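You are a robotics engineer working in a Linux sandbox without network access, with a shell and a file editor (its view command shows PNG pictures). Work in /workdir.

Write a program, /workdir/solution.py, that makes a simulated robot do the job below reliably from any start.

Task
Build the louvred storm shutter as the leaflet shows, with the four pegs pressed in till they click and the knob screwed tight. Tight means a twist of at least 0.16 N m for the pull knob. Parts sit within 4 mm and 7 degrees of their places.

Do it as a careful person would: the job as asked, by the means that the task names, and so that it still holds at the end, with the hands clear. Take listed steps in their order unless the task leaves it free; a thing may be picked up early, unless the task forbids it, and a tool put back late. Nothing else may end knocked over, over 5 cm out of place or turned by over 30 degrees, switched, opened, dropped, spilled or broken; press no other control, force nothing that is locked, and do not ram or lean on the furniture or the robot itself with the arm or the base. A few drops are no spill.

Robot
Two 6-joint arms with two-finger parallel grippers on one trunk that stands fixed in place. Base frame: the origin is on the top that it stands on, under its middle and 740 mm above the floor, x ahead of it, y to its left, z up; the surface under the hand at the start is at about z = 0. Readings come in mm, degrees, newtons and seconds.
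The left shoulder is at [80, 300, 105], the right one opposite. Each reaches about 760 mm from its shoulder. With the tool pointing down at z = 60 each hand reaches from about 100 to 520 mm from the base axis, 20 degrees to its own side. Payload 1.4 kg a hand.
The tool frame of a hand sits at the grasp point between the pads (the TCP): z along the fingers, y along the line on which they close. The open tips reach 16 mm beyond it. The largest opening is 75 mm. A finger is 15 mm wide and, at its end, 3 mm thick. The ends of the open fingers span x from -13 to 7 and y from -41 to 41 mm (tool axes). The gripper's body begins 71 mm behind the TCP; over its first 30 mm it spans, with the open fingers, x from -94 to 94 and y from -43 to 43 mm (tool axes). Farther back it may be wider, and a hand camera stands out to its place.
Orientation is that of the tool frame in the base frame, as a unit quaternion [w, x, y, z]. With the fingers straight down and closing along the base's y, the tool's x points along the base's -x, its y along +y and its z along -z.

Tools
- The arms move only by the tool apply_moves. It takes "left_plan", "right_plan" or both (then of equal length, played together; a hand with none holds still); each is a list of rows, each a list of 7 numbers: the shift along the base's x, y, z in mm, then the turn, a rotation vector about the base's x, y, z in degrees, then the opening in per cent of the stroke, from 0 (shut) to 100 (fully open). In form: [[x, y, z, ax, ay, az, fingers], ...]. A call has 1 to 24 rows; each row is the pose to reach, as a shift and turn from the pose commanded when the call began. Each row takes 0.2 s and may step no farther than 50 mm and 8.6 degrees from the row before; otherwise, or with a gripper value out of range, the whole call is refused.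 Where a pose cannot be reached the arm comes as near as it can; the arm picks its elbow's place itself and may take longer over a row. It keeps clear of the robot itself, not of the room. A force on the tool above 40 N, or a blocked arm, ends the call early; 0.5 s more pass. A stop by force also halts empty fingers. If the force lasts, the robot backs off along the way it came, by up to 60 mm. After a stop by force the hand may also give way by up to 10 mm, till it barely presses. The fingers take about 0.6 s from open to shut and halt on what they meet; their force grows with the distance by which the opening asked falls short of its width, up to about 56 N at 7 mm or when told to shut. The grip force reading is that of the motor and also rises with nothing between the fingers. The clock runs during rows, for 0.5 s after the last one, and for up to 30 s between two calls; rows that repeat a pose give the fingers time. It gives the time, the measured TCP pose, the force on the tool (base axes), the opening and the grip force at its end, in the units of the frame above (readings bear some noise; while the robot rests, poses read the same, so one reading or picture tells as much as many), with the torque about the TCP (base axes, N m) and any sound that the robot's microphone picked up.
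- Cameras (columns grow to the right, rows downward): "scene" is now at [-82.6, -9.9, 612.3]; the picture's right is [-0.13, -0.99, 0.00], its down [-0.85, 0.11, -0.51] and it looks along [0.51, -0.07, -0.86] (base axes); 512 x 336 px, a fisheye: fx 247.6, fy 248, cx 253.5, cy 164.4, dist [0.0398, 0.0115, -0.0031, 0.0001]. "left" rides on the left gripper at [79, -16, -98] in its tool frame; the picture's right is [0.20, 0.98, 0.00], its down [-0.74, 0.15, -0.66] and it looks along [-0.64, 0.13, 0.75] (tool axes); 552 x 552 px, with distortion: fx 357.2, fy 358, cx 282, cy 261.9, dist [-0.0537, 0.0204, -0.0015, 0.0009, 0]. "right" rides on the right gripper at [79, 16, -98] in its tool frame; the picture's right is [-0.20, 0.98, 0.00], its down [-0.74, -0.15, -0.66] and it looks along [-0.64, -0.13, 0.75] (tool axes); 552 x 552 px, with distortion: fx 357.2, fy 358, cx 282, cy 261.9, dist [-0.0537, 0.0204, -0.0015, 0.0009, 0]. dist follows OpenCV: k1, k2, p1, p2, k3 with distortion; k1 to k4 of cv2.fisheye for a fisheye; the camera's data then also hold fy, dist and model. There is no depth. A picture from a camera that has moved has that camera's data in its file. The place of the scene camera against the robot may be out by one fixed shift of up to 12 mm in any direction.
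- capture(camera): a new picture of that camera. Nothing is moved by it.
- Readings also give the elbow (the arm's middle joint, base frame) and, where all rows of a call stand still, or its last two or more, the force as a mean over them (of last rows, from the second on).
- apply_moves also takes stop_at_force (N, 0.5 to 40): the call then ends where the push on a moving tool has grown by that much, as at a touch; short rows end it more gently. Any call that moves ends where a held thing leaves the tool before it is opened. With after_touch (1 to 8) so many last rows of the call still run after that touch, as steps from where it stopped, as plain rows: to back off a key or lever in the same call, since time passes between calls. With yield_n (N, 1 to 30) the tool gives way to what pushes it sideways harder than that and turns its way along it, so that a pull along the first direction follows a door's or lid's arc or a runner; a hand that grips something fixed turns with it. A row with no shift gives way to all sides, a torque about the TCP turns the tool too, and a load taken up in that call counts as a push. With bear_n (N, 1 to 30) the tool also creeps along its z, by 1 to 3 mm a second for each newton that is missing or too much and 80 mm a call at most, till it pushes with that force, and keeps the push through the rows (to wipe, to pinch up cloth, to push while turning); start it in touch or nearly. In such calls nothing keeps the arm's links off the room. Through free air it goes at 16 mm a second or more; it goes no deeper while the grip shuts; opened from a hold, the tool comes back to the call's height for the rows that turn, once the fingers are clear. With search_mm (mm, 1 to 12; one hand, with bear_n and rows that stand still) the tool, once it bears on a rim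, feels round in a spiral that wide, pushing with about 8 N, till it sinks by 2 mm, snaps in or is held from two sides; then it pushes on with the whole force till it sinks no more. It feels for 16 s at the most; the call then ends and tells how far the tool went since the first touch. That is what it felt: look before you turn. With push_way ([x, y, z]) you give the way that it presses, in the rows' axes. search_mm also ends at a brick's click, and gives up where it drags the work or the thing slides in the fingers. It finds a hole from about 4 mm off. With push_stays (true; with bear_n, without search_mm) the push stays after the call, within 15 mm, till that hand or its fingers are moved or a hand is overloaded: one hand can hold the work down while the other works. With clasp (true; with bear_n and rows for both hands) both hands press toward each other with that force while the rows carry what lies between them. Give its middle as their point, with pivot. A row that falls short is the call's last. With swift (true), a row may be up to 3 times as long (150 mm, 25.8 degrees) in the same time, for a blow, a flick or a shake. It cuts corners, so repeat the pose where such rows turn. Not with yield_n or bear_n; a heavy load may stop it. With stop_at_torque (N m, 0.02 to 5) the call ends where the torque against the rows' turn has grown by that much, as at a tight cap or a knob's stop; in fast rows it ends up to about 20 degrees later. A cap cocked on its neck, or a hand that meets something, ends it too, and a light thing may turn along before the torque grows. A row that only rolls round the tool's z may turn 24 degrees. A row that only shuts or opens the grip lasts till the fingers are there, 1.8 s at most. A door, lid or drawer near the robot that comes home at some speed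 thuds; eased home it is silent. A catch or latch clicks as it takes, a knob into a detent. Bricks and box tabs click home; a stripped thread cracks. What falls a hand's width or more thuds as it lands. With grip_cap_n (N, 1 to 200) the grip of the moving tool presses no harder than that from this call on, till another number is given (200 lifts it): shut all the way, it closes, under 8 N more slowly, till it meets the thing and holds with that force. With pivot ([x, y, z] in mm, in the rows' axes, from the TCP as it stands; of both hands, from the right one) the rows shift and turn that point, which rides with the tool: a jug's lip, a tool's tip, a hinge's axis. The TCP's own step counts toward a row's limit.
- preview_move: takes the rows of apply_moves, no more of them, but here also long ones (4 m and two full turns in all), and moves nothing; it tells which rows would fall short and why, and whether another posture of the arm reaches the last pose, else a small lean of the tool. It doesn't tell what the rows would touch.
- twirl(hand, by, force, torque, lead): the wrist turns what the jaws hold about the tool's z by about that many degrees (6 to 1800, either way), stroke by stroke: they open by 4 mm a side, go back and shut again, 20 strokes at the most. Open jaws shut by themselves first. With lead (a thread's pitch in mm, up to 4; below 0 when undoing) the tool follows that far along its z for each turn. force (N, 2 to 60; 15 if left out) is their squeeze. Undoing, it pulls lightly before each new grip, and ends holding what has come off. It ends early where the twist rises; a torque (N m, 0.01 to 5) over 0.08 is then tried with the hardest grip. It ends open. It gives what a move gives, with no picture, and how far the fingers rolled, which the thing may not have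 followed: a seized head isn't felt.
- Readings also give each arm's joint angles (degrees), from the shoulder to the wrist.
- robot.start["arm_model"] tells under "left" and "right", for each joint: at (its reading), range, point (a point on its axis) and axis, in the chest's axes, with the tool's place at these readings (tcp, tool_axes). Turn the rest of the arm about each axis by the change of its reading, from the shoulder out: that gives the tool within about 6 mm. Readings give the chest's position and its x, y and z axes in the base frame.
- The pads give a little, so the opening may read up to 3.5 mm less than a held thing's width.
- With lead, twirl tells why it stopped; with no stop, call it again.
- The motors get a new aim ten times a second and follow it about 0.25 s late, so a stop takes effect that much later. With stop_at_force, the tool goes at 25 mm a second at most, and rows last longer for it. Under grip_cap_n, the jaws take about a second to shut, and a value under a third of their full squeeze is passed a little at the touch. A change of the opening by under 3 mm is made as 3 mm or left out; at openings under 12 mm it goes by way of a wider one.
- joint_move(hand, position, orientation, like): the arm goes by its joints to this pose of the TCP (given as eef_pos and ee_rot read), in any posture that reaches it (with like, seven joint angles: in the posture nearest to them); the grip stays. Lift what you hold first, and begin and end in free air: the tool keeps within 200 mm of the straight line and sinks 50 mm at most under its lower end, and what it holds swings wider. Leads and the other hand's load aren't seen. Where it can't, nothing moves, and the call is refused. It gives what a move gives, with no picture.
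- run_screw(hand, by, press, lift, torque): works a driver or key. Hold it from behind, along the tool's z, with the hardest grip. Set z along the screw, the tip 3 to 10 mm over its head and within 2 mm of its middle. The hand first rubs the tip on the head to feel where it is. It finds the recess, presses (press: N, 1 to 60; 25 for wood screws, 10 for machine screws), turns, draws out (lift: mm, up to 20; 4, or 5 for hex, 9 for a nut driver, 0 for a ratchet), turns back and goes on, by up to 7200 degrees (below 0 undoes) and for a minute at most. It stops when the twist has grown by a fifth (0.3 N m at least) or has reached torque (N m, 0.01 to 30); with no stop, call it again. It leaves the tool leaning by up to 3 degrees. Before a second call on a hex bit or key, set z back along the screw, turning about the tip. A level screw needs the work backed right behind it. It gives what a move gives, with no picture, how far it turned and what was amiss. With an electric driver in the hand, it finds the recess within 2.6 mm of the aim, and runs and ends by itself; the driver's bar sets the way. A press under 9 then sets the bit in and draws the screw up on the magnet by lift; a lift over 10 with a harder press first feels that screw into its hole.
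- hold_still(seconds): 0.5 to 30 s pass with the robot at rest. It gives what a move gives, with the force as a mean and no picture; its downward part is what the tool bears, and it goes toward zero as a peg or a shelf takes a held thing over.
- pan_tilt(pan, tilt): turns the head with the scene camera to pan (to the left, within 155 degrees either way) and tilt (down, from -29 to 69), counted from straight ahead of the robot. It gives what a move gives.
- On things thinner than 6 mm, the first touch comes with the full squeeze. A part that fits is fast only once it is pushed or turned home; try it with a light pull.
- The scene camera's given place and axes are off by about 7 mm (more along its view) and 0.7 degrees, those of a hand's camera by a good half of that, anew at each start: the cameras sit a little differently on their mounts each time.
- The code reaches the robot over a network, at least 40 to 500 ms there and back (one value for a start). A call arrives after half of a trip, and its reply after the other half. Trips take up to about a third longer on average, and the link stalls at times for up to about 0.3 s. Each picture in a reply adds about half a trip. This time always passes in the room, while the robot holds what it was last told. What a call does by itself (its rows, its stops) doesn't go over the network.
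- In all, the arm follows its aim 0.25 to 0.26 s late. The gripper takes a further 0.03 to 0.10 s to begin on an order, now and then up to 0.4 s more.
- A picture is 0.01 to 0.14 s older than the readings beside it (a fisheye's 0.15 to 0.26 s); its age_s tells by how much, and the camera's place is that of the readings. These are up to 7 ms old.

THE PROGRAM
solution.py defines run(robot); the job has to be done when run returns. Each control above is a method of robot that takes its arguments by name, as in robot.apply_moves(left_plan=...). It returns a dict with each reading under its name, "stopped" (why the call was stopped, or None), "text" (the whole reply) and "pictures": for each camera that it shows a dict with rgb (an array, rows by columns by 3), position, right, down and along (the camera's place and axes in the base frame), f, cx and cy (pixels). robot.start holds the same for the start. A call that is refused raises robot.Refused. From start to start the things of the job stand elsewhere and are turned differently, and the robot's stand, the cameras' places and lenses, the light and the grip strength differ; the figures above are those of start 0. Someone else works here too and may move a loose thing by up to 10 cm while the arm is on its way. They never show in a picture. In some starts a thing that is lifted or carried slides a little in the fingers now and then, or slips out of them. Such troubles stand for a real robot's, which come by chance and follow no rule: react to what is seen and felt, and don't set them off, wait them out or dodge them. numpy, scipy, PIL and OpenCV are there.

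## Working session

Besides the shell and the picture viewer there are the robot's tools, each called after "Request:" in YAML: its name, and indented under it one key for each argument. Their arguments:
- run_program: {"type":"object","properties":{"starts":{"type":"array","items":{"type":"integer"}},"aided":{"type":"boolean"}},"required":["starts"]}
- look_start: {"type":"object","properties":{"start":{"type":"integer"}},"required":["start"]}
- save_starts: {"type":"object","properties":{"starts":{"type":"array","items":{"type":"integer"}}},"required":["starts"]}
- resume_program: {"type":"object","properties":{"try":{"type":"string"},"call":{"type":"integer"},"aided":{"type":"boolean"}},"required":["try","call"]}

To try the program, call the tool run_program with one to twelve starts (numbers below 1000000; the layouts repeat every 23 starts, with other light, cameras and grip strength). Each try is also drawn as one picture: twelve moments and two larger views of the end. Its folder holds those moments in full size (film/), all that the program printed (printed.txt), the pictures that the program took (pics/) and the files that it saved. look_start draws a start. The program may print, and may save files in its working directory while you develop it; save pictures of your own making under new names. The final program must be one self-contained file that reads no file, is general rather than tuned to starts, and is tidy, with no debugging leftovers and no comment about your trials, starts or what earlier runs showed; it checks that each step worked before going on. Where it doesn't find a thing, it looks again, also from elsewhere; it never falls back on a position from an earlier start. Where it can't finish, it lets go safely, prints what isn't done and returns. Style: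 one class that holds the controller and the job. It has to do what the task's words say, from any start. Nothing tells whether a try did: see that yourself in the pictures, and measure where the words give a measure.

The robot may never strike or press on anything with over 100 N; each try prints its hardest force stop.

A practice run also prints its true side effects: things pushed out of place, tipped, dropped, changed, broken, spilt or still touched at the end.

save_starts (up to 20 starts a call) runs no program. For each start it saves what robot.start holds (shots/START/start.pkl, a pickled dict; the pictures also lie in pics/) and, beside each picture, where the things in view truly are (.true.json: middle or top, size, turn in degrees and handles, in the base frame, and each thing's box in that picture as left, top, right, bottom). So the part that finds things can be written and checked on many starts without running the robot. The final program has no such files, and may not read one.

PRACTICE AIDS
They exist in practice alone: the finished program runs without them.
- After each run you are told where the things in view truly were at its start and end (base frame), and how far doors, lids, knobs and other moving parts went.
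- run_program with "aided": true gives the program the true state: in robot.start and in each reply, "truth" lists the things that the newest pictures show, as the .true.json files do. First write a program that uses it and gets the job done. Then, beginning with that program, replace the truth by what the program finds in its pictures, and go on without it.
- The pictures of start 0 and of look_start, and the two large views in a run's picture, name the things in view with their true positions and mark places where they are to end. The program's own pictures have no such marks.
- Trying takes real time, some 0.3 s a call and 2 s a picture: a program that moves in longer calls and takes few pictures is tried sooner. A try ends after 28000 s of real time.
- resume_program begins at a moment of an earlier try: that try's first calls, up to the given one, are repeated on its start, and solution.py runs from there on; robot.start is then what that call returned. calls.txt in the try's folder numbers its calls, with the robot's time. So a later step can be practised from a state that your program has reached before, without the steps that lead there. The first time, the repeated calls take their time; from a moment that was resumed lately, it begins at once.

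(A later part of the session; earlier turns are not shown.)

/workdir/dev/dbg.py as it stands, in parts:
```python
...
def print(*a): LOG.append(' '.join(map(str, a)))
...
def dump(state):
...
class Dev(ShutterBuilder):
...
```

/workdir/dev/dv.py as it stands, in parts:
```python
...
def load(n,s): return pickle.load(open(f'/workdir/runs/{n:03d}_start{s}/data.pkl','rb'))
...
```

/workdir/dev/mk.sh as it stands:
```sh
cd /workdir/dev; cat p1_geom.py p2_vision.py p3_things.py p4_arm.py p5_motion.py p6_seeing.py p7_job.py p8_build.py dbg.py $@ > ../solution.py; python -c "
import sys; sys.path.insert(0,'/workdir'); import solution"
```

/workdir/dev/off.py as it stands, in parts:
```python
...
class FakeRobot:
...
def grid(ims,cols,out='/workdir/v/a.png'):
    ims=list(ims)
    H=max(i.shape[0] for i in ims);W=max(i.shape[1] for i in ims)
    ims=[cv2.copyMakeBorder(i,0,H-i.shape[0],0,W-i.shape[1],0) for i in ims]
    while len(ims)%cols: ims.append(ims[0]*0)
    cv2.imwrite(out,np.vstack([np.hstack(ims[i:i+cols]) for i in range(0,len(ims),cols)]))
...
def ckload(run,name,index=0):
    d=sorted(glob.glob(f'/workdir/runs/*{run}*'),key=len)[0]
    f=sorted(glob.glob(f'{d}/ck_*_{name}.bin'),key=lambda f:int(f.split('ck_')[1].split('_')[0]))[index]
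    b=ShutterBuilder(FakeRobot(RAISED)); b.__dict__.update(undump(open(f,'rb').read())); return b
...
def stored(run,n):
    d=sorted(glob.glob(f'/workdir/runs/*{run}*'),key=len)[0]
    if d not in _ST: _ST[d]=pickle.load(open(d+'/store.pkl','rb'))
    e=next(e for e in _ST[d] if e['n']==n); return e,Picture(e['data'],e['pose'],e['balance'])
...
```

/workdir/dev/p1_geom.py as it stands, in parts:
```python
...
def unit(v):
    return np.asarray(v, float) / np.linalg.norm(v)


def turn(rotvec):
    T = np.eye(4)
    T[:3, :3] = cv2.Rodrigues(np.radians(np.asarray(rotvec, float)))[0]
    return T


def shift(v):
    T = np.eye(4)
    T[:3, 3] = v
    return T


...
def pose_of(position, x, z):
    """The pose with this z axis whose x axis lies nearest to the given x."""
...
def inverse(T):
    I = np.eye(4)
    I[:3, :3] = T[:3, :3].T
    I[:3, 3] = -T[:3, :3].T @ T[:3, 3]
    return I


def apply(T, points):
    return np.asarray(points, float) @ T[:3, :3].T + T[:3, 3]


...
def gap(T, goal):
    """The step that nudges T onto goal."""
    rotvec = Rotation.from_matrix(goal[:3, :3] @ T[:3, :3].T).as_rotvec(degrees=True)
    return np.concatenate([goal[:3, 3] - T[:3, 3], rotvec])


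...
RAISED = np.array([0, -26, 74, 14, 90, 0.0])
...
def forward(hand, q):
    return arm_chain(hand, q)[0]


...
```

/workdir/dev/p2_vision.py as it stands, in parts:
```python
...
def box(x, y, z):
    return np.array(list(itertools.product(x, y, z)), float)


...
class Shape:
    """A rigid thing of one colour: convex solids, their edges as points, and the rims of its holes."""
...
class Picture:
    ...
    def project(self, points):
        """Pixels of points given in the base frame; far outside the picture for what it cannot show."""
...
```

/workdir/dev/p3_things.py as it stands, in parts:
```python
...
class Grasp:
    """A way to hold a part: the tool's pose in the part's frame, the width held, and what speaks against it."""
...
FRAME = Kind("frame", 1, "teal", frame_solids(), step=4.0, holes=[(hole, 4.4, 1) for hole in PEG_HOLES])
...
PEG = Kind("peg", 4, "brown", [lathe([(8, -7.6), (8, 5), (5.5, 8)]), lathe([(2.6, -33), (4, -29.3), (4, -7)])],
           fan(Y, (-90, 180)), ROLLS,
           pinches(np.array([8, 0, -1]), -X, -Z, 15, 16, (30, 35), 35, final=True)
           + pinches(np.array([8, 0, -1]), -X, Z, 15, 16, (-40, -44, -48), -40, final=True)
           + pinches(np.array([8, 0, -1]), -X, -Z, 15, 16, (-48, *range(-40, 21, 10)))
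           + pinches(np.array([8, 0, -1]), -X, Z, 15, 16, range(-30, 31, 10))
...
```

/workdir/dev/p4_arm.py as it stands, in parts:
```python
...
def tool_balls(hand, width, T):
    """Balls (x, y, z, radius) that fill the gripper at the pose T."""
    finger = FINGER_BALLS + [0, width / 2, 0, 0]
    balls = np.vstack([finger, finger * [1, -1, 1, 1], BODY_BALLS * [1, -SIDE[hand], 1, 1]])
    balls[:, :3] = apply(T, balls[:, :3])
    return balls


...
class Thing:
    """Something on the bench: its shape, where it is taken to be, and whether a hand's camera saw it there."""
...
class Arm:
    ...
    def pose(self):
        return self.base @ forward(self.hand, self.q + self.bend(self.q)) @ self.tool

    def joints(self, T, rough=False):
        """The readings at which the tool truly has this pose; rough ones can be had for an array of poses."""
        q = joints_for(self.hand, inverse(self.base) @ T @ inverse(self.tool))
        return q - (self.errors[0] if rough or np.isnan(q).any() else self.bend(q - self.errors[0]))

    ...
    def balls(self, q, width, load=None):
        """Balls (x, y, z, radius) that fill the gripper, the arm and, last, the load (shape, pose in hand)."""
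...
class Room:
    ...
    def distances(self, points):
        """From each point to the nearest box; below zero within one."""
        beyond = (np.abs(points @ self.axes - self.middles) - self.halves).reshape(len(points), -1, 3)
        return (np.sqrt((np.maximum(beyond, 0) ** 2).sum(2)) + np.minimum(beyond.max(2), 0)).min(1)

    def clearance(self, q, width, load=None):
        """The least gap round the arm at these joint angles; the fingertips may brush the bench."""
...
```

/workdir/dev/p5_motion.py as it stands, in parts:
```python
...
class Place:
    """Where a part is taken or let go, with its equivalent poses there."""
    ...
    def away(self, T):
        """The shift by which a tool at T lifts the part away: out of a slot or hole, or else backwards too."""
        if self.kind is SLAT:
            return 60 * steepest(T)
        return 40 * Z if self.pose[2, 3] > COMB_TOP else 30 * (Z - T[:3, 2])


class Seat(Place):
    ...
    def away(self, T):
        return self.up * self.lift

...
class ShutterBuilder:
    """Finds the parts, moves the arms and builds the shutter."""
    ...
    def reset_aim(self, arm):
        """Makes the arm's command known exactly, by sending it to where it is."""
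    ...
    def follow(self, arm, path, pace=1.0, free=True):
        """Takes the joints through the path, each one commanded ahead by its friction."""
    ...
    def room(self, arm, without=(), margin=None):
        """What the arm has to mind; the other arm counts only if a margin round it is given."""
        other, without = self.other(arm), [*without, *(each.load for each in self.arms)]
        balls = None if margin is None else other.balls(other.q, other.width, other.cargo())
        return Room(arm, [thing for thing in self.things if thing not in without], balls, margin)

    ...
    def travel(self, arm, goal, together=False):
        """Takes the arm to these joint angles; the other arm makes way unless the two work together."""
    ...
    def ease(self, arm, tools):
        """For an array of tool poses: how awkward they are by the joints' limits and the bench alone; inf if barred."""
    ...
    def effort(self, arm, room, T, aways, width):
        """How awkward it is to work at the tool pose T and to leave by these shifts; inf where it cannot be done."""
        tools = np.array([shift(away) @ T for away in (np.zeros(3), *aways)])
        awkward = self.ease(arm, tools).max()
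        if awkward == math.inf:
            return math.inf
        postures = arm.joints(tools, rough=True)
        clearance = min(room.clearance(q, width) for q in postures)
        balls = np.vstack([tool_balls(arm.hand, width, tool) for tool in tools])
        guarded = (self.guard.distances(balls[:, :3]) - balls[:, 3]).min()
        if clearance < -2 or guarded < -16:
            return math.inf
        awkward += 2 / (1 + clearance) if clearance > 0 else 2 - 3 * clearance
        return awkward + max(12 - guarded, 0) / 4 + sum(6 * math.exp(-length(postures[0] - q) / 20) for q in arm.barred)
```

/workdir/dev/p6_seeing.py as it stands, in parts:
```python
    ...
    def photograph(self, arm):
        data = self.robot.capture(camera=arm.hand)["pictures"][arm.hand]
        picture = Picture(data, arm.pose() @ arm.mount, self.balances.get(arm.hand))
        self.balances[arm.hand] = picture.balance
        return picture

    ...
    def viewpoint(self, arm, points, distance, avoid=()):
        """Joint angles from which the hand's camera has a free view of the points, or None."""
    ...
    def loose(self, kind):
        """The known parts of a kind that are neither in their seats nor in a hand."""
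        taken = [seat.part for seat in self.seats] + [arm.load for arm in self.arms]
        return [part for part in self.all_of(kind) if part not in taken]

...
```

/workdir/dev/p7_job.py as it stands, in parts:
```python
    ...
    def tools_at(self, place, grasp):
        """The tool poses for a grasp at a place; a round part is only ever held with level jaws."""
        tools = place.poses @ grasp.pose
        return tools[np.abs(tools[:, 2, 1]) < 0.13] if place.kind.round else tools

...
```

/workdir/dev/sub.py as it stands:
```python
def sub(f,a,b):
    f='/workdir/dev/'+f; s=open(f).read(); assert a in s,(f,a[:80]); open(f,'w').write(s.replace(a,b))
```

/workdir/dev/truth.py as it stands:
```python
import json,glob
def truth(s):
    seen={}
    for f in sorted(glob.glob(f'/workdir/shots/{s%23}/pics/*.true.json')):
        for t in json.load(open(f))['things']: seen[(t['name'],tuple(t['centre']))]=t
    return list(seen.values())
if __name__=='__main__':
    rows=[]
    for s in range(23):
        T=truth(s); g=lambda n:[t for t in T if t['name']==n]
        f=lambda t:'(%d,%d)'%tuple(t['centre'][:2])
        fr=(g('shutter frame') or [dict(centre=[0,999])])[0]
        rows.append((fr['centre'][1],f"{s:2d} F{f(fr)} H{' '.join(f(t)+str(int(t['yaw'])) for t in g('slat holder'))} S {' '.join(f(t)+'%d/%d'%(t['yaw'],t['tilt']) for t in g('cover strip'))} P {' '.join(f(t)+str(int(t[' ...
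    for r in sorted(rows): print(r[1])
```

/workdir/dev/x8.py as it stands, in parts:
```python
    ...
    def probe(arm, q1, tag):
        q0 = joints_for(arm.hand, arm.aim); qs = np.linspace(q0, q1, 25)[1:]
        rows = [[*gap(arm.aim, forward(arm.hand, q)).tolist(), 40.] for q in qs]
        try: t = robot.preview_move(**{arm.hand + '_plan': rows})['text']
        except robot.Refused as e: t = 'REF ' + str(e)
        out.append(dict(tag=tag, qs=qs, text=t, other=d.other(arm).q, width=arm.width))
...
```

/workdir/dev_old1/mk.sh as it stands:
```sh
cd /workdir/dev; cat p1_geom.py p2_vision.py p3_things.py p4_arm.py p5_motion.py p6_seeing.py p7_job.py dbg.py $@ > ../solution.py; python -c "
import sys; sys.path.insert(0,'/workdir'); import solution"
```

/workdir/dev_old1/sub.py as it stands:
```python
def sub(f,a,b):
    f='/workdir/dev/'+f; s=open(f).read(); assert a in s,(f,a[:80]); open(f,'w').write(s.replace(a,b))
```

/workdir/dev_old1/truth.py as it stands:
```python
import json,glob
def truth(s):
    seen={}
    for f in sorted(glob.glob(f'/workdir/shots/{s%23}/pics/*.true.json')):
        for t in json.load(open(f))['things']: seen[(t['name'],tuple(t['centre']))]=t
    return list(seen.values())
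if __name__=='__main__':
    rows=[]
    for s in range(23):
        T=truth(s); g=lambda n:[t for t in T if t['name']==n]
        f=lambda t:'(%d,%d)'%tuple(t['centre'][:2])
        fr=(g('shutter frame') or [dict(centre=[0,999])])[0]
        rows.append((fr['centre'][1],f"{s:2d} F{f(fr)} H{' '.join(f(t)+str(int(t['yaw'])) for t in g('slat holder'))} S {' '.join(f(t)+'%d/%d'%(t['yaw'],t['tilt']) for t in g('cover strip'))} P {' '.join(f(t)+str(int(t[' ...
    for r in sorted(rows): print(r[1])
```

```bash
cd /workdir/dev; python - <<'E'
from sub import sub
sub('p5_motion.py','tool_balls(arm.hand, width, tool) for tool in tools])','tool_balls(arm.hand, width, forward(arm.hand, q)) for q in postures])')
E
cat > t27.py <<'E'
from off import *
b=ckload('031_start0','peg3',2); part=min(b.loose(PEG),key=lambda p:p.pose[0,3]); a=b.arms[1]; room=b.room(a,[part]); place=Place(PEG,part.pose); print(a.errors[3])
for gi in (0,1,6,7,8,9,10,11,12,24,34):
    g=PEG.grasps[gi]; tools=b.tools_at(place,g); T=tools[b.ease(a,tools).argmin()]; o=[]
    for aw in (0*Z,place.away(T),-55*T[:3,2]):
        q=a.joints(shift(aw)@T,rough=True); balls=tool_balls('right',g.opening,forward('right',q)); h=b.guard.distances(balls[:,:3])-balls[:,3]
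        o.append(f'{room.clearance(q,g.opening):.0f}/{h.min():.0f}@{h.argmin()}')
    print(gi,T[:3,2],a.joints(T).round(),o)
b=ckload('031_start1','peg2'); part=b.loose(PEG)[0]; a=b.arms[1]; place=Place(PEG,part.pose); print(a.errors)
for gi in (20,29,39,40):
  g=PEG.grasps[gi]
  for T in b.tools_at(place,g):
    if T[2,2]<0 and T[0,2]>0:
        print(gi,[(d,a.joints(shift(-d*unit(T[:3,2]*[1,1,0]))@T,rough=True).round().tolist()) for d in (0,10,20)], b.ease(a,(shift(-20*unit(T[:3,2]*[1,1,0]))@T)[None]))
E
python t27.py
```

```text
[-10.79  -9.05  -1.07   0.01  -0.64   0.02]
0 [ 0.11 -0.49 -0.87] [102.  20. 121.  72.  91.  -2.] ['-92/-82@63', '-87/-92@63', '-89/-95@63']
1 [ 0.13 -0.56 -0.82] [102.  24. 117.  75.  91.  -2.] ['-85/-92@63', '-87/-95@63', '-91/-99@63']
6 [-0.14  0.63 -0.77] [ 98. -69. 166.  45.  87.  -4.] ['-51/-65@66', '-57/-37@66', '-55/-43@66']
7 [-0.11  0.49 -0.87] [ 99. -52. 160.  43.  89.  -3.] ['-48/-64@66', '-58/-10@66', '-52/-19@66']
8 [-0.08  0.33 -0.94] [100. -38. 154.  45.  90.  -3.] ['-66/-44@66', '-43/1@0', '-47/-6@0']
9 [-0.04  0.17 -0.98] [101. -24. 147.  48.  90.  -3.] ['-60/-24@66', '-27/2@51', '-30/-3@0']
10 [ 0.  0. -1.] [101. -12. 141.  53.  91.  -2.] ['-39/-16@58', '-14/-16@58', '-16/-16@58']
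11 [ 0.04 -0.17 -0.98] [102.  -1. 134.  59.  91.  -2.] ['-18/-31@58', '-23/-34@63', '-27/-38@63']
12 [ 0.08 -0.33 -0.94] [102.   9. 127.  65.  91.  -2.] ['-57/-57@63', '-67/-67@63', '-75/-75@63']
24 [ 0.56  0.13 -0.82] [147.   3. 143.  60. 116. -41.] ['11/-35@13', '10/2@2', '17/-7@2']
34 [-0.49 -0.11 -0.87] [ 60.   1. 143.  60.  69.  42.] ['8/-33@35', '13/0@28', '19/-8@28']
[[-0.32  0.6   0.48 -0.51  0.97 -2.17]
 [ 0.02 -0.    0.07  0.08 -0.04  0.01]
 [ 0.    0.04  0.01  0.51  0.43 -0.01]
 [ 5.65  8.1  -0.97  0.11 -1.46 -0.1 ]
 [-0.29 -0.19 -0.32  0.03  0.09 -0.1 ]]
20 [(0, [-26.0, nan, nan, nan, 97.0, 8.0]), (10, [-26.0, 76.0, 19.0, 38.0, 97.0, 9.0]), (20, [-26.0, 68.0, 36.0, 29.0, 97.0, 9.0])] [1.5]
20 [(0, [-26.0, 60.0, 61.0, -4.0, 99.0, 6.0]), (10, [-25.0, 58.0, 66.0, -6.0, 99.0, 7.0]), (20, [-25.0, 55.0, 71.0, -8.0, 99.0, 7.0])] [inf]
20 [(0, [-25.0, 59.0, 78.0, -35.0, 100.0, 4.0]), (10, [-25.0, 57.0, 82.0, -37.0, 100.0, 4.0]), (20, [-25.0, 55.0, 86.0, -39.0, 100.0, 4.0])] [inf]
20 [(0, [-28.0, nan, nan, nan, 90.0, 10.0]), (10, [-28.0, nan, nan, nan, 90.0, 11.0]), (20, [-28.0, nan, nan, nan, 90.0, 11.0])] [inf]
20 [(0, [-27.0, nan, nan, nan, 92.0, 10.0]), (10, [-27.0, nan, nan, nan, 93.0, 11.0]), (20, [-27.0, nan, nan, nan, 93.0, 11.0])] [inf]
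20 [(0, [-27.0, nan, nan, nan, 95.0, 10.0]), (10, [-27.0, nan, nan, nan, 95.0, 10.0]), (20, [-26.0, nan, nan, nan, 95.0, 10.0])] [inf]
29 [(0, [-26.0, nan, nan, nan, 92.0, -168.0]), (10, [-26.0, nan, nan, nan, 92.0, -168.0]), (20, [-26.0, nan, nan, nan, 92.0, -168.0])] [inf]
29 [(0, [-26.0, nan, nan, nan, 94.0, -169.0]), (10, [-26.0, nan, nan, nan, 94.0, -169.0]), (20, [-25.0, 69.0, 32.0, 53.0, 95.0, -168.0])] [inf]
29 [(0, [-25.0, 61.0, 60.0, 19.0, 97.0, -170.0]), (10, [-25.0, 58.0, 65.0, 16.0, 97.0, -170.0]), (20, [-25.0, 56.0, 70.0, 14.0, 97.0, -170.0])] [inf]
29 [(0, [-25.0, 59.0, 77.0, -12.0, 99.0, -172.0]), (10, [-25.0, 57.0, 81.0, -14.0, 99.0, -172.0]), (20, [-24.0, 55.0, 85.0, -16.0, 99.0, -172.0])] [inf]
29 [(0, [-25.0, 65.0, 83.0, -39.0, 100.0, -175.0]), (10, [-25.0, 64.0, 86.0, -41.0, 100.0, -175.0]), (20, [-24.0, 62.0, 90.0, -43.0, 101.0, -175.0])] [inf]
29 [(0, [-25.0, 77.0, 77.0, -60.0, 100.0, 182.0]), (10, [-25.0, 75.0, 81.0, -62.0, 101.0, -178.0]), (20, [-24.0, 74.0, 84.0, -65.0, 101.0, -178.0])] [inf]
39 [(0, [-26.0, 73.0, 26.0, 31.0, 97.0, 8.0]), (10, [-26.0, 67.0, 39.0, 25.0, 98.0, 8.0]), (20, [-26.0, 63.0, 47.0, 21.0, 98.0, 8.0])] [inf]
39 [(0, [-25.0, 59.0, 67.0, -10.0, 99.0, 6.0]), (10, [-25.0, 56.0, 71.0, -12.0, 99.0, 6.0]), (20, [-25.0, 54.0, 75.0, -14.0, 100.0, 6.0])] [inf]
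39 [(0, [-25.0, 59.0, 81.0, -40.0, 100.0, 3.0]), (10, [-25.0, 57.0, 85.0, -42.0, 100.0, 3.0]), (20, [-24.0, 56.0, 88.0, -44.0, 101.0, 4.0])] [inf]
39 [(0, [-28.0, nan, nan, nan, 91.0, 10.0]), (10, [-28.0, nan, nan, nan, 91.0, 11.0]), (20, [-28.0, nan, nan, nan, 91.0, 11.0])] [inf]
39 [(0, [-27.0, nan, nan, nan, 93.0, 10.0]), (10, [-27.0, nan, nan, nan, 93.0, 10.0]), (20, [-27.0, nan, nan, nan, 93.0, 11.0])] [inf]
39 [(0, [-27.0, nan, nan, nan, 95.0, 10.0]), (10, [-26.0, nan, nan, nan, 95.0, 10.0]), (20, [-26.0, nan, nan, nan, 95.0, 10.0])] [inf]
40 [(0, [-27.0, nan, nan, nan, 91.0, -168.0]), (10, [-26.0, nan, nan, nan, 91.0, -168.0]), (20, [-26.0, nan, nan, nan, 91.0, -168.0])] [inf]
40 [(0, [-26.0, nan, nan, nan, 94.0, -169.0]), (10, [-26.0, nan, nan, nan, 94.0, -168.0]), (20, [-26.0, nan, nan, nan, 94.0, -168.0])] [inf]
40 [(0, [-25.0, 62.0, 55.0, 25.0, 97.0, -170.0]), (10, [-25.0, 59.0, 61.0, 22.0, 97.0, -170.0]), (20, [-25.0, 56.0, 66.0, 20.0, 97.0, -169.0])] [inf]
40 [(0, [-25.0, 58.0, 76.0, -8.0, 99.0, -172.0]), (10, [-25.0, 56.0, 80.0, -10.0, 99.0, -172.0]), (20, [-24.0, 54.0, 84.0, -11.0, 99.0, -171.0])] [inf]
40 [(0, [-25.0, 63.0, 84.0, -35.0, 100.0, -174.0]), (10, [-24.0, 61.0, 87.0, -37.0, 100.0, -174.0]), (20, [-24.0, 60.0, 91.0, -39.0, 101.0, -174.0])] [inf]
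40 [(0, [-25.0, 74.0, 80.0, -58.0, 101.0, -177.0]), (10, [-25.0, 72.0, 84.0, -60.0, 101.0, -177.0]), (20, [-24.0, 71.0, 87.0, -62.0, 101.0, -177.0])] [inf]
```

```bash
cd /workdir/dev; cat > t34.py <<'E'
from off import *
ims=[]
c=[]
for r in ('031_start0','031_start22','031_start10','030_start12','030_start16','031_start6'):
    d=sorted(glob.glob(f'/workdir/runs/*{r}*'),key=len)[0]
    for e in pickle.load(open(d+'/store.pkl','rb')):
        P=apply(inverse(e['pose']),np.array([[-40,0,20],[-40,0,160.]])); u=P[:,:2]/P[:,2:]
        if (P[:,2]>50).all() and (np.abs(u)<.68).all(): c.append((round(P[0,2]),r,e['n'],e['pose'][:3,3].round().tolist()))
c.sort(); print(c[:14],len(c))
for _,r,n,_ in [c[i] for i in map(int,sys.argv[1].split(','))]:
    e,p=stored(r,n); im=np.clip(p.rgb[...,::-1]*1.7,0,255).astype(np.uint8).copy()
    for so in eval(sys.argv[2]):
        P=np.array(so,float); px=p.project(P)
        for a in range(len(P)):
            for b_ in range(a):
                if (np.abs(P[a]-P[b_])>1e-6).sum()==1 or (len(P)>8 and b_==a-1): 
                    L=p.project(np.linspace(P[a],P[b_],20)); cv2.polylines(im,[(np.clip(L,-999,1999)*8).astype(np.int32)],False,(0,255,0),1,cv2.LINE_AA,3)
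    ims.append(im[::-1,::-1])
grid(ims,3)
E
python t34.py 0,1,2 "TRUNK.solids[:1]"
```

```text
[] 0Traceback (most recent call last):
  File "/workdir/dev/t34.py", line 10, in <module>
    for _,r,n,_ in [c[i] for i in map(int,sys.argv[1].split(','))]:
                    ~^^^
IndexError: list index out of range
```

View /workdir/v/a.png

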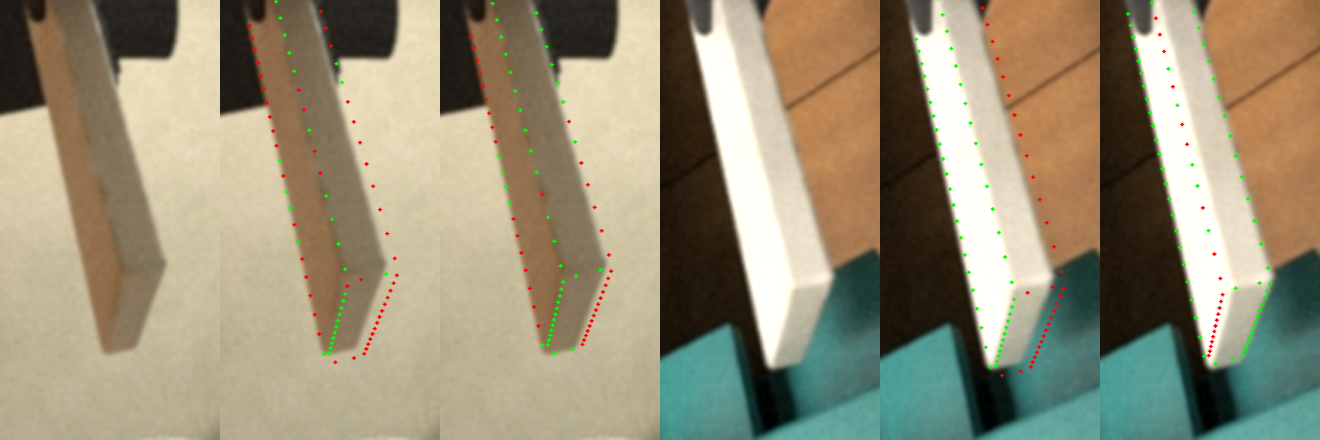

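```bash
cd /workdir/dev; cat > t35.py <<'E'
from truth import truth
import numpy as np
out=[]
for s in range(23):
    for t in truth(s):
        if t['name'] in('shutter peg','pull knob'):
            c=np.array(t['centre'][:2],float); r=min(np.hypot(*(c-[60,y])) for y in(-300,300)); rt=np.hypot(*(c-[-40,0]))
            if (r<190 or rt<200) and not any(o[0]==s and np.hypot(o[2]-c[0],o[3]-c[1])<5 for o in out): out.append((s,t['name'].split()[1],c[0],c[1],t['yaw'],round(r),round(rt)))
for o in out: print(o)
open('near_.py','w').write('NEAR = '+repr([(a,b,float(c),float(d),float(e)) for a,b,c,d,e,_,_ in out])+'\n')
E
python t35.py; cat > x15.py <<'E'
def _b(s):
    for a in s.arms: s.reset_aim(a); a.errors *= 0
    for a in s.arms: s.follow(a, [a.q - [0, 20, 0, 0, 0, 0], RAISED])
    L, R = s.arms; out = []; s.frame = Thing(FRAME, shift([313, 0, 0])); s.things.append(Thing(Shape('wood', [box([150, 800], [-900, 900], [0, 60])], 1000.), np.eye(4)))
    for a, pts in ((R, [[-40, 0, 60]]), (R, [[-40, 0, 60]]), (L, [[-40, 0, 60]]), (L, [[60, -300, 40]])):
        try:
            q = s.viewpoint(a, np.array(pts, float) + [70, 0, 0] * (pts[0][0] < 0), 300, a.views); a.views.append(q)
            s.travel(a, q); s.photograph(a)
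        except Exception as e: print('view failed', e)
    s.travel(L, np.array([-70, -40, 115, 65, 90, 0.])); s.travel(R, np.array([0, -20, 90, 70, 90, 0.]))
    for n, name, x, y, yaw in NEAR:
        if name != 'peg' or y > 0: continue
        d = apply(turn(Z * (yaw - 90)), X); place = Place(PEG, pose_of(np.array([x, y, 8]) + 12.5 * d, Z, d))
        for gi, g0 in enumerate(PEG.grasps[:38]):
          for slew in (0, 25, -25):
            if gi not in (0, 7, 9, 10, 11, 13, 15, 17, 19, 22, 25, 28, 31, 34, 37) or slew and gi >= 20: continue
            tools = s.tools_at(place, Grasp(turn(X * slew) @ g0.pose, 16)); tools = tools[np.abs(tools[:, 2, 1]) < 0.13]
            if not len(tools): continue
            e = s.ease(R, tools)
            if e.min() == math.inf: continue
            T = tools[e.argmin()]; qs = R.joints(np.array([T @ shift(-55 * Z), T]), rough=True)
            if np.isnan(qs).any(): continue
            above = np.array([qs[0][0], -20, 90, 70, 90, qs[0][5]])
            path = np.vstack([np.linspace(R.q, above, 5)[1:], np.linspace(above, qs[0], 5)[1:], qs[1:]])
            try: t = s.robot.preview_move(right_plan=[[*gap(R.aim, forward('right', q)).tolist(), g0.opening / .75] for q in path])['text']
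            except Exception as e: t = 'REFUSED ' + str(e)
            out.append((n, x, y, yaw, gi, slew, T, qs[1], t))
    pickle.dump(out, open('probe.pkl', 'wb'))
Dev.build = _b
E
sh mk.sh near_.py x15.py
```

```text
(0, 'peg', np.float64(29.0), np.float64(-166.0), -167.0, 138, 180)
(3, 'peg', np.float64(110.0), np.float64(-451.0), -53.0, 159, 475)
(5, 'peg', np.float64(42.0), np.float64(-477.0), -128.0, 178, 484)
(6, 'peg', np.float64(91.0), np.float64(-436.0), -93.0, 139, 455)
(8, 'peg', np.float64(186.0), np.float64(-317.0), -145.0, 127, 389)
(9, 'peg', np.float64(91.0), np.float64(-124.0), 42.0, 179, 180)
(9, 'peg', np.float64(26.0), np.float64(-140.0), -179.0, 164, 155)
(10, 'peg', np.float64(175.0), np.float64(-244.0), -105.0, 128, 325)
(11, 'peg', np.float64(50.0), np.float64(-449.0), -56.0, 149, 458)
(12, 'peg', np.float64(48.0), np.float64(-143.0), -112.0, 157, 168)
(13, 'peg', np.float64(80.0), np.float64(-427.0), 153.0, 129, 444)
(20, 'peg', np.float64(103.0), np.float64(-433.0), -162.0, 140, 456)
```

Request:
run_program:
  starts: [13]

```text
start 13: the program ran to its end; ended at 70 s after 303 calls; force stops 0; side effects: none; picture: runs/034_start13/film.png
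truly, at the start (base frame, mm): louvre slat middle [237.0, 293.0, 29.0], turned -89.0 degrees; louvre slat middle [237.0, 262.0, 29.0], turned -89.0 degrees; louvre slat middle [238.0, 231.0, 29.0], turned -89.0 degrees; louvre slat middle [239.0, 200.0, 29.0], turned -89.0 degrees; louvre slat middle [239.0, 169.0, 29.0], turned -89.0 degrees; louvre slat middle [240.0, 138.0, 29.0], turned -89.0 degrees; louvre slat middle [240.0, 107.0, 29.0], turned -89.0 degrees; cover strip middle [291.0, -418.0, 20.0], turned -4.0 degrees; cover strip middle [310.0, -675.0, 6.0], turned 17.0 degrees; shutter peg middle [80.0, -427.0, 8.0], turned 153.0 degrees; shutter peg middle [489.0, -188.0, 8.0], turned -23.0 degrees; shutter peg middle [506.0, -298.0, 8.0], turned 54.0 degrees; pull knob middle [473.0, -363.0, 14.0], turned -109.0 degrees; shutter frame middle [313.0, -160.0, 30.0], turned -90.0 degrees; slat holder middle [239.0, 200.0, 11.0], turned -89.0 degrees; bead rest middle [289.0, -445.0, 7.0], turned -94.0 degrees
truly, at the end (base frame, mm): louvre slat middle [237.0, 293.0, 29.0], turned -89.0 degrees; louvre slat middle [237.0, 262.0, 29.0], turned -89.0 degrees; louvre slat middle [238.0, 231.0, 29.0], turned -89.0 degrees; louvre slat middle [239.0, 200.0, 29.0], turned -89.0 degrees; louvre slat middle [239.0, 169.0, 29.0], turned -89.0 degrees; louvre slat middle [240.0, 138.0, 29.0], turned -89.0 degrees; louvre slat middle [240.0, 107.0, 29.0], turned -89.0 degrees; cover strip middle [291.0, -418.0, 20.0], turned -4.0 degrees; cover strip middle [310.0, -675.0, 6.0], turned 17.0 degrees; shutter peg middle [622.0, -477.0, 8.0], turned -133.0 degrees; shutter peg middle [489.0, -188.0, 8.0], turned -23.0 degrees; shutter peg middle [506.0, -298.0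, 8.0], turned 54.0 degrees; pull knob middle [473.0, -363.0, 14.0], turned -109.0 degrees; shutter frame middle [313.0, -160.0, 30.0], turned -90.0 degrees; bead rest middle [289.0, -445.0, 7.0], turned -94.0 degrees; slat holder middle [239.0, 200.0, 11.0], turned -89.0 degrees
view failed 'NoneType' object is not subscriptable
view failed unsupported operand type(s) for -: 'float' and 'NoneType'
view failed 'NoneType' object is not subscriptable
view failed operands could not be broadcast together with shapes (1,3) (0,) 
END t 25.3
```

```bash
cd /workdir/dev; cat > t36.py <<'E'
from off import *
import re
P=pickle.load(open('/workdir/runs/034_start13/probe.pkl','rb')); b=ShutterBuilder(FakeRobot(RAISED)); a=b.arms[1]; a.errors*=0; room=b.room(a); last=None
for n,x,y,yaw,gi,slew,T,q,t in P:
    if (n,x)!=last: print(f'\n{n} ({x:.0f},{y:.0f}) {yaw:.0f}:',end=' '); last=n,x
    m=re.search(r'short: (row [\d, row]+)',t); rows=[int(k) for k in re.findall(r'\d+',m[1])] if m else []
    w=PEG.grasps[gi].opening; balls=tool_balls('right',w,T); g=(b.guard.distances(balls[:,:3])-balls[:,3]).min(); c=room.clearance(q,w)
    if not rows: print(f'{gi}{"" if not slew else "+" if slew>0 else "-"}[{g:.0f},{c:.0f}]',end=' ')
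    elif g>-5 and c>0: print(f'NO{gi}{"" if not slew else "+" if slew>0 else "-"}[{g:.0f},{c:.0f}]{rows}',end=' ')
import collections
print(); print(collections.Counter(re.sub(r'[\d.]+','#',re.search(r'\(row \d+: ([^;)]*)',t)[1]) if '(row' in t else t[:80] for *_,t in P))
print(P[0][-1])
E
python t36.py
```

```text
0 (29,-166) -167: 9-[-5,-13] 10-[-18,-5] 
3 (110,-451) -53: 0[9,13] 0+[13,13] NO0-[-4,13][9] 9+[0,13] NO10[-2,12][9] 10+[9,12] 11[4,12] 11+[13,12] NO13-[-4,14][9] 17-[-12,12] 19-[-16,13] 
5 (42,-477) -128: NO7+[8,14][4, 5, 6, 7, 8] NO9+[4,13][5] NO10+[-3,12][5] NO11+[-3,12][4] 13+[-3,14] 13-[-12,-7] 15[5,13] 15+[1,13] 15-[-7,-11] 17[16,12] 17+[5,12] 17-[26,12] 19[21,13] 19+[7,13] 19-[25,13] 22[17,21] 25[16,12] 28[16,17] 
6 (91,-436) -93: 17-[-19,1] 19-[-14,9] 22[-11,-25] 25[-13,-26] 28[-12,-26] 
8 (186,-317) -145: 17[14,12] 17+[6,-11] NO17-[3,2][9] 19[19,13] 19+[23,7] 19-[4,13] 31[12,-11] 34[10,-13] 37[11,-12] 
9 (91,-124) 42: 0+[-13,13] 9+[-16,-1] 10+[-8,7] 11+[-9,12] 13+[-8,14] 15[-2,13] 15+[-7,8] 15-[-14,-21] 17[-34,-25] 17+[-19,-4] 17-[-27,-12] 22[6,21] 25[7,12] 28[7,17] 
9 (26,-140) -179: 7-[-4,11] 9[-25,-22] 
10 (175,-244) -105: 17[12,10] 17+[2,-19] 17-[5,6] 19[11,13] 19+[13,3] 19-[5,13] 31[-10,-6] 34[-10,-7] 37[-10,-7] 
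11 (50,-449) -56: 0[6,13] 0+[9,13] 0-[-8,13] 7+[-13,-11] 9[-8,13] 9+[-3,-12] 10[-5,12] 10+[5,-2] 11[0,12] 11+[10,12] 11-[-9,12] 22[-7,-17] 25[-9,-18] 28[-8,-18] 
12 (48,-143) -112: NO7+[-5,14][6, 7, 8, 9] 7-[-21,-19] 9[-6,13] 9-[-19,-21] 31[-22,-7] 34[-23,-8] 37[-23,-8] 
13 (80,-427) 153: 17+[-20,-24] 19+[-21,-1] 31[-34,-1] 34[-34,-2] 37[-34,-2] 
20 (103,-433) -162: 17-[-17,-7] 19[-21,-2] 19+[-26,-7] 19-[-17,12] 
Counter({"the arm would meet the robot's body": 175, 'every row is in reach': 91, 'joint # at its end (# is at the shoulder': 29})
right hand would fall short: row 5, 6, 7, 8, 9 (row 5: the arm would meet the robot's body; short by 41.0 mm and 11.0 degrees; no clear posture reaches the last pose from here; it does with the tool turned by [17.0, 23.0, -11.0] degrees about the base axes)
```

```bash
cd /workdir/dev; grep -h 'out of reach' ../runs/03[01]*/texts.txt | cut -c1-330 | sort | uniq | head -8; grep -B1 -A1 'out of reach' ../runs/031_start18/moves.txt | cut -c1-200; python - <<'E'
import pickle,re,collections
P=pickle.load(open('/workdir/runs/034_start13/probe.pkl','rb'))
for t in [p[-1] for p in P if 'joint' in p[-1]][:2]+[p[-1] for p in P if re.search(r'row [1-8](, [1-8])* \(',p[-1])][:2]: print(t)
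E
```

```text
left hand out of reach, approached as far as the arm can: row 4 (row 4: the arm would meet the robot's body; short by 9.0 mm and 0.0 degrees)
right hand out of reach, approached as far as the arm can: row 1 (row 1: the arm would meet the robot's body; short by 5.0 mm and 1.0 degrees)
right hand out of reach, approached as far as the arm can: row 15 (row 15: the arm would meet the other arm; short by 10.0 mm and 3.0 degrees)
right hand out of reach, approached as far as the arm can: row 16 (row 16: the arm would meet the other arm; short by 23.0 mm and 3.0 degrees)
right hand out of reach, approached as far as the arm can: row 2 (row 2: the arm would meet the other arm; short by 10.0 mm and 3.0 degrees)
right hand out of reach, approached as far as the arm can: row 2 (row 2: the arm would meet the other arm; short by 6.0 mm and 2.0 degrees)
right hand out of reach, approached as far as the arm can: row 21 (row 21: the arm would meet the other arm; short by 9.0 mm and 4.0 degrees)
right hand out of reach, approached as far as the arm can: row 22 (row 22: the arm would meet the other arm; short by 12.0 mm and 1.0 degrees)
t334.1 l rows17 q[ 52.5 -48.1 124.3  80.   95.5  94.6] lead[ 0.  -0.   0.7  1.2  0.7  0.5] p[130.5 177.2 176. ] F[3.4, 1.3, 2.1] w74.9 
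t340.3 r rows25 q[70.8 38.1 54.7 82.8 95.6 67.5] lead[ 4.1  2.9 -1.8  0.8  3.1  4.8] p[185.1 129.2 113. ] F[-2.8, -10.0, -3.6] w24.0 right hand out of reach, approached as far as the arm can: row 22 (
right hand would fall short: row 4, 5, 6, 7, 8, 9 (row 4: joint 1 at its end (1 is at the shoulder); short by 130.0 mm and 19.0 degrees; no clear posture reaches the last pose from here)
right hand would fall short: row 4, 9 (row 4: joint 4 at its end (1 is at the shoulder); short by 139.0 mm and 260.0 degrees; no clear posture reaches the last pose from here)
right hand would fall short: row 4, 5, 6, 7, 8 (row 4: joint 6 at its end (1 is at the shoulder); short by 4.0 mm and 3.0 degrees; another posture of the arm reaches the last pose)
right hand would fall short: row 5 (row 5: joint 1 at its end (1 is at the shoulder); short by 74.0 mm and 342.0 degrees; another posture of the arm reaches the last pose)
```

```bash
cd /workdir/dev; wc -l p*.py dbg.py; ls; cat mk.sh
```

```text
   210 p1_geom.py
   257 p2_old.py
   282 p2_vision.py
   138 p3_things.py
   190 p4_arm.py
   238 p5_motion.py
   341 p6_seeing.py
   244 p7_job.py
   344 p8_build.py
   122 dbg.py
  2366 total
ba.py
base.py
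ck.py
ck_.py
ctl0.py
dbg.py
ds.py
dv.py
frame_ba.py
frame_fit.py
fz.py
grip.pkl
grip_ba.py
grip_fit.py
guard.pkl
guard.py
guard2.py
kin_fit.py
kin_probe.py
lagfit.py
lay0.pkl
lay1.pkl
lay10.pkl
lay11.pkl
lay12.pkl
lay13.pkl
lay14.pkl
lay15.pkl
lay16.pkl
lay17.pkl
lay18.pkl
lay19.pkl
lay2.pkl
lay20.pkl
lay21.pkl
lay22.pkl
lay3.pkl
lay4.pkl
lay5.pkl
lay6.pkl
lay7.pkl
lay8.pkl
lay9.pkl
lg.sh
mk.sh
near_.py
off.py
oldlay
p1_geom.py
p2_old.py
p2_vision.py
p3_things.py
p4_arm.py
p5_motion.py
p6_seeing.py
p7_job.py
p8_build.py
sheet.py
sm.py
sub.py
t1.py
t10.py
t11.py
t12.py
t13.py
t14.py
t15.py
t16.py
t17.py
t18.py
t19.py
t2.py
t20.py
t21.py
t22.py
t23.py
t24.py
t25.py
t26.py
t27.py
t28.py
t29.py
t3.py
t30.py
t31.py
t32.py
t33.py
t34.py
t35.py
t36.py
t4.py
t5.py
t6.py
t7.py
t8.py
t9.py
tl.py
tour.pkl
tour.py
truth.py
x1.py
x10.py
x11.py
x12.py
x13.py
x14.py
x15.py
x2.py
x3.py
x4.py
x5.py
x6.py
x7.py
x8.py
x9.py
zo.py
zoom.py
cd /workdir/dev; cat p1_geom.py p2_vision.py p3_things.py p4_arm.py p5_motion.py p6_seeing.py p7_job.py p8_build.py dbg.py $@ > ../solution.py; python -c "
import sys; sys.path.insert(0,'/workdir'); import solution"
```

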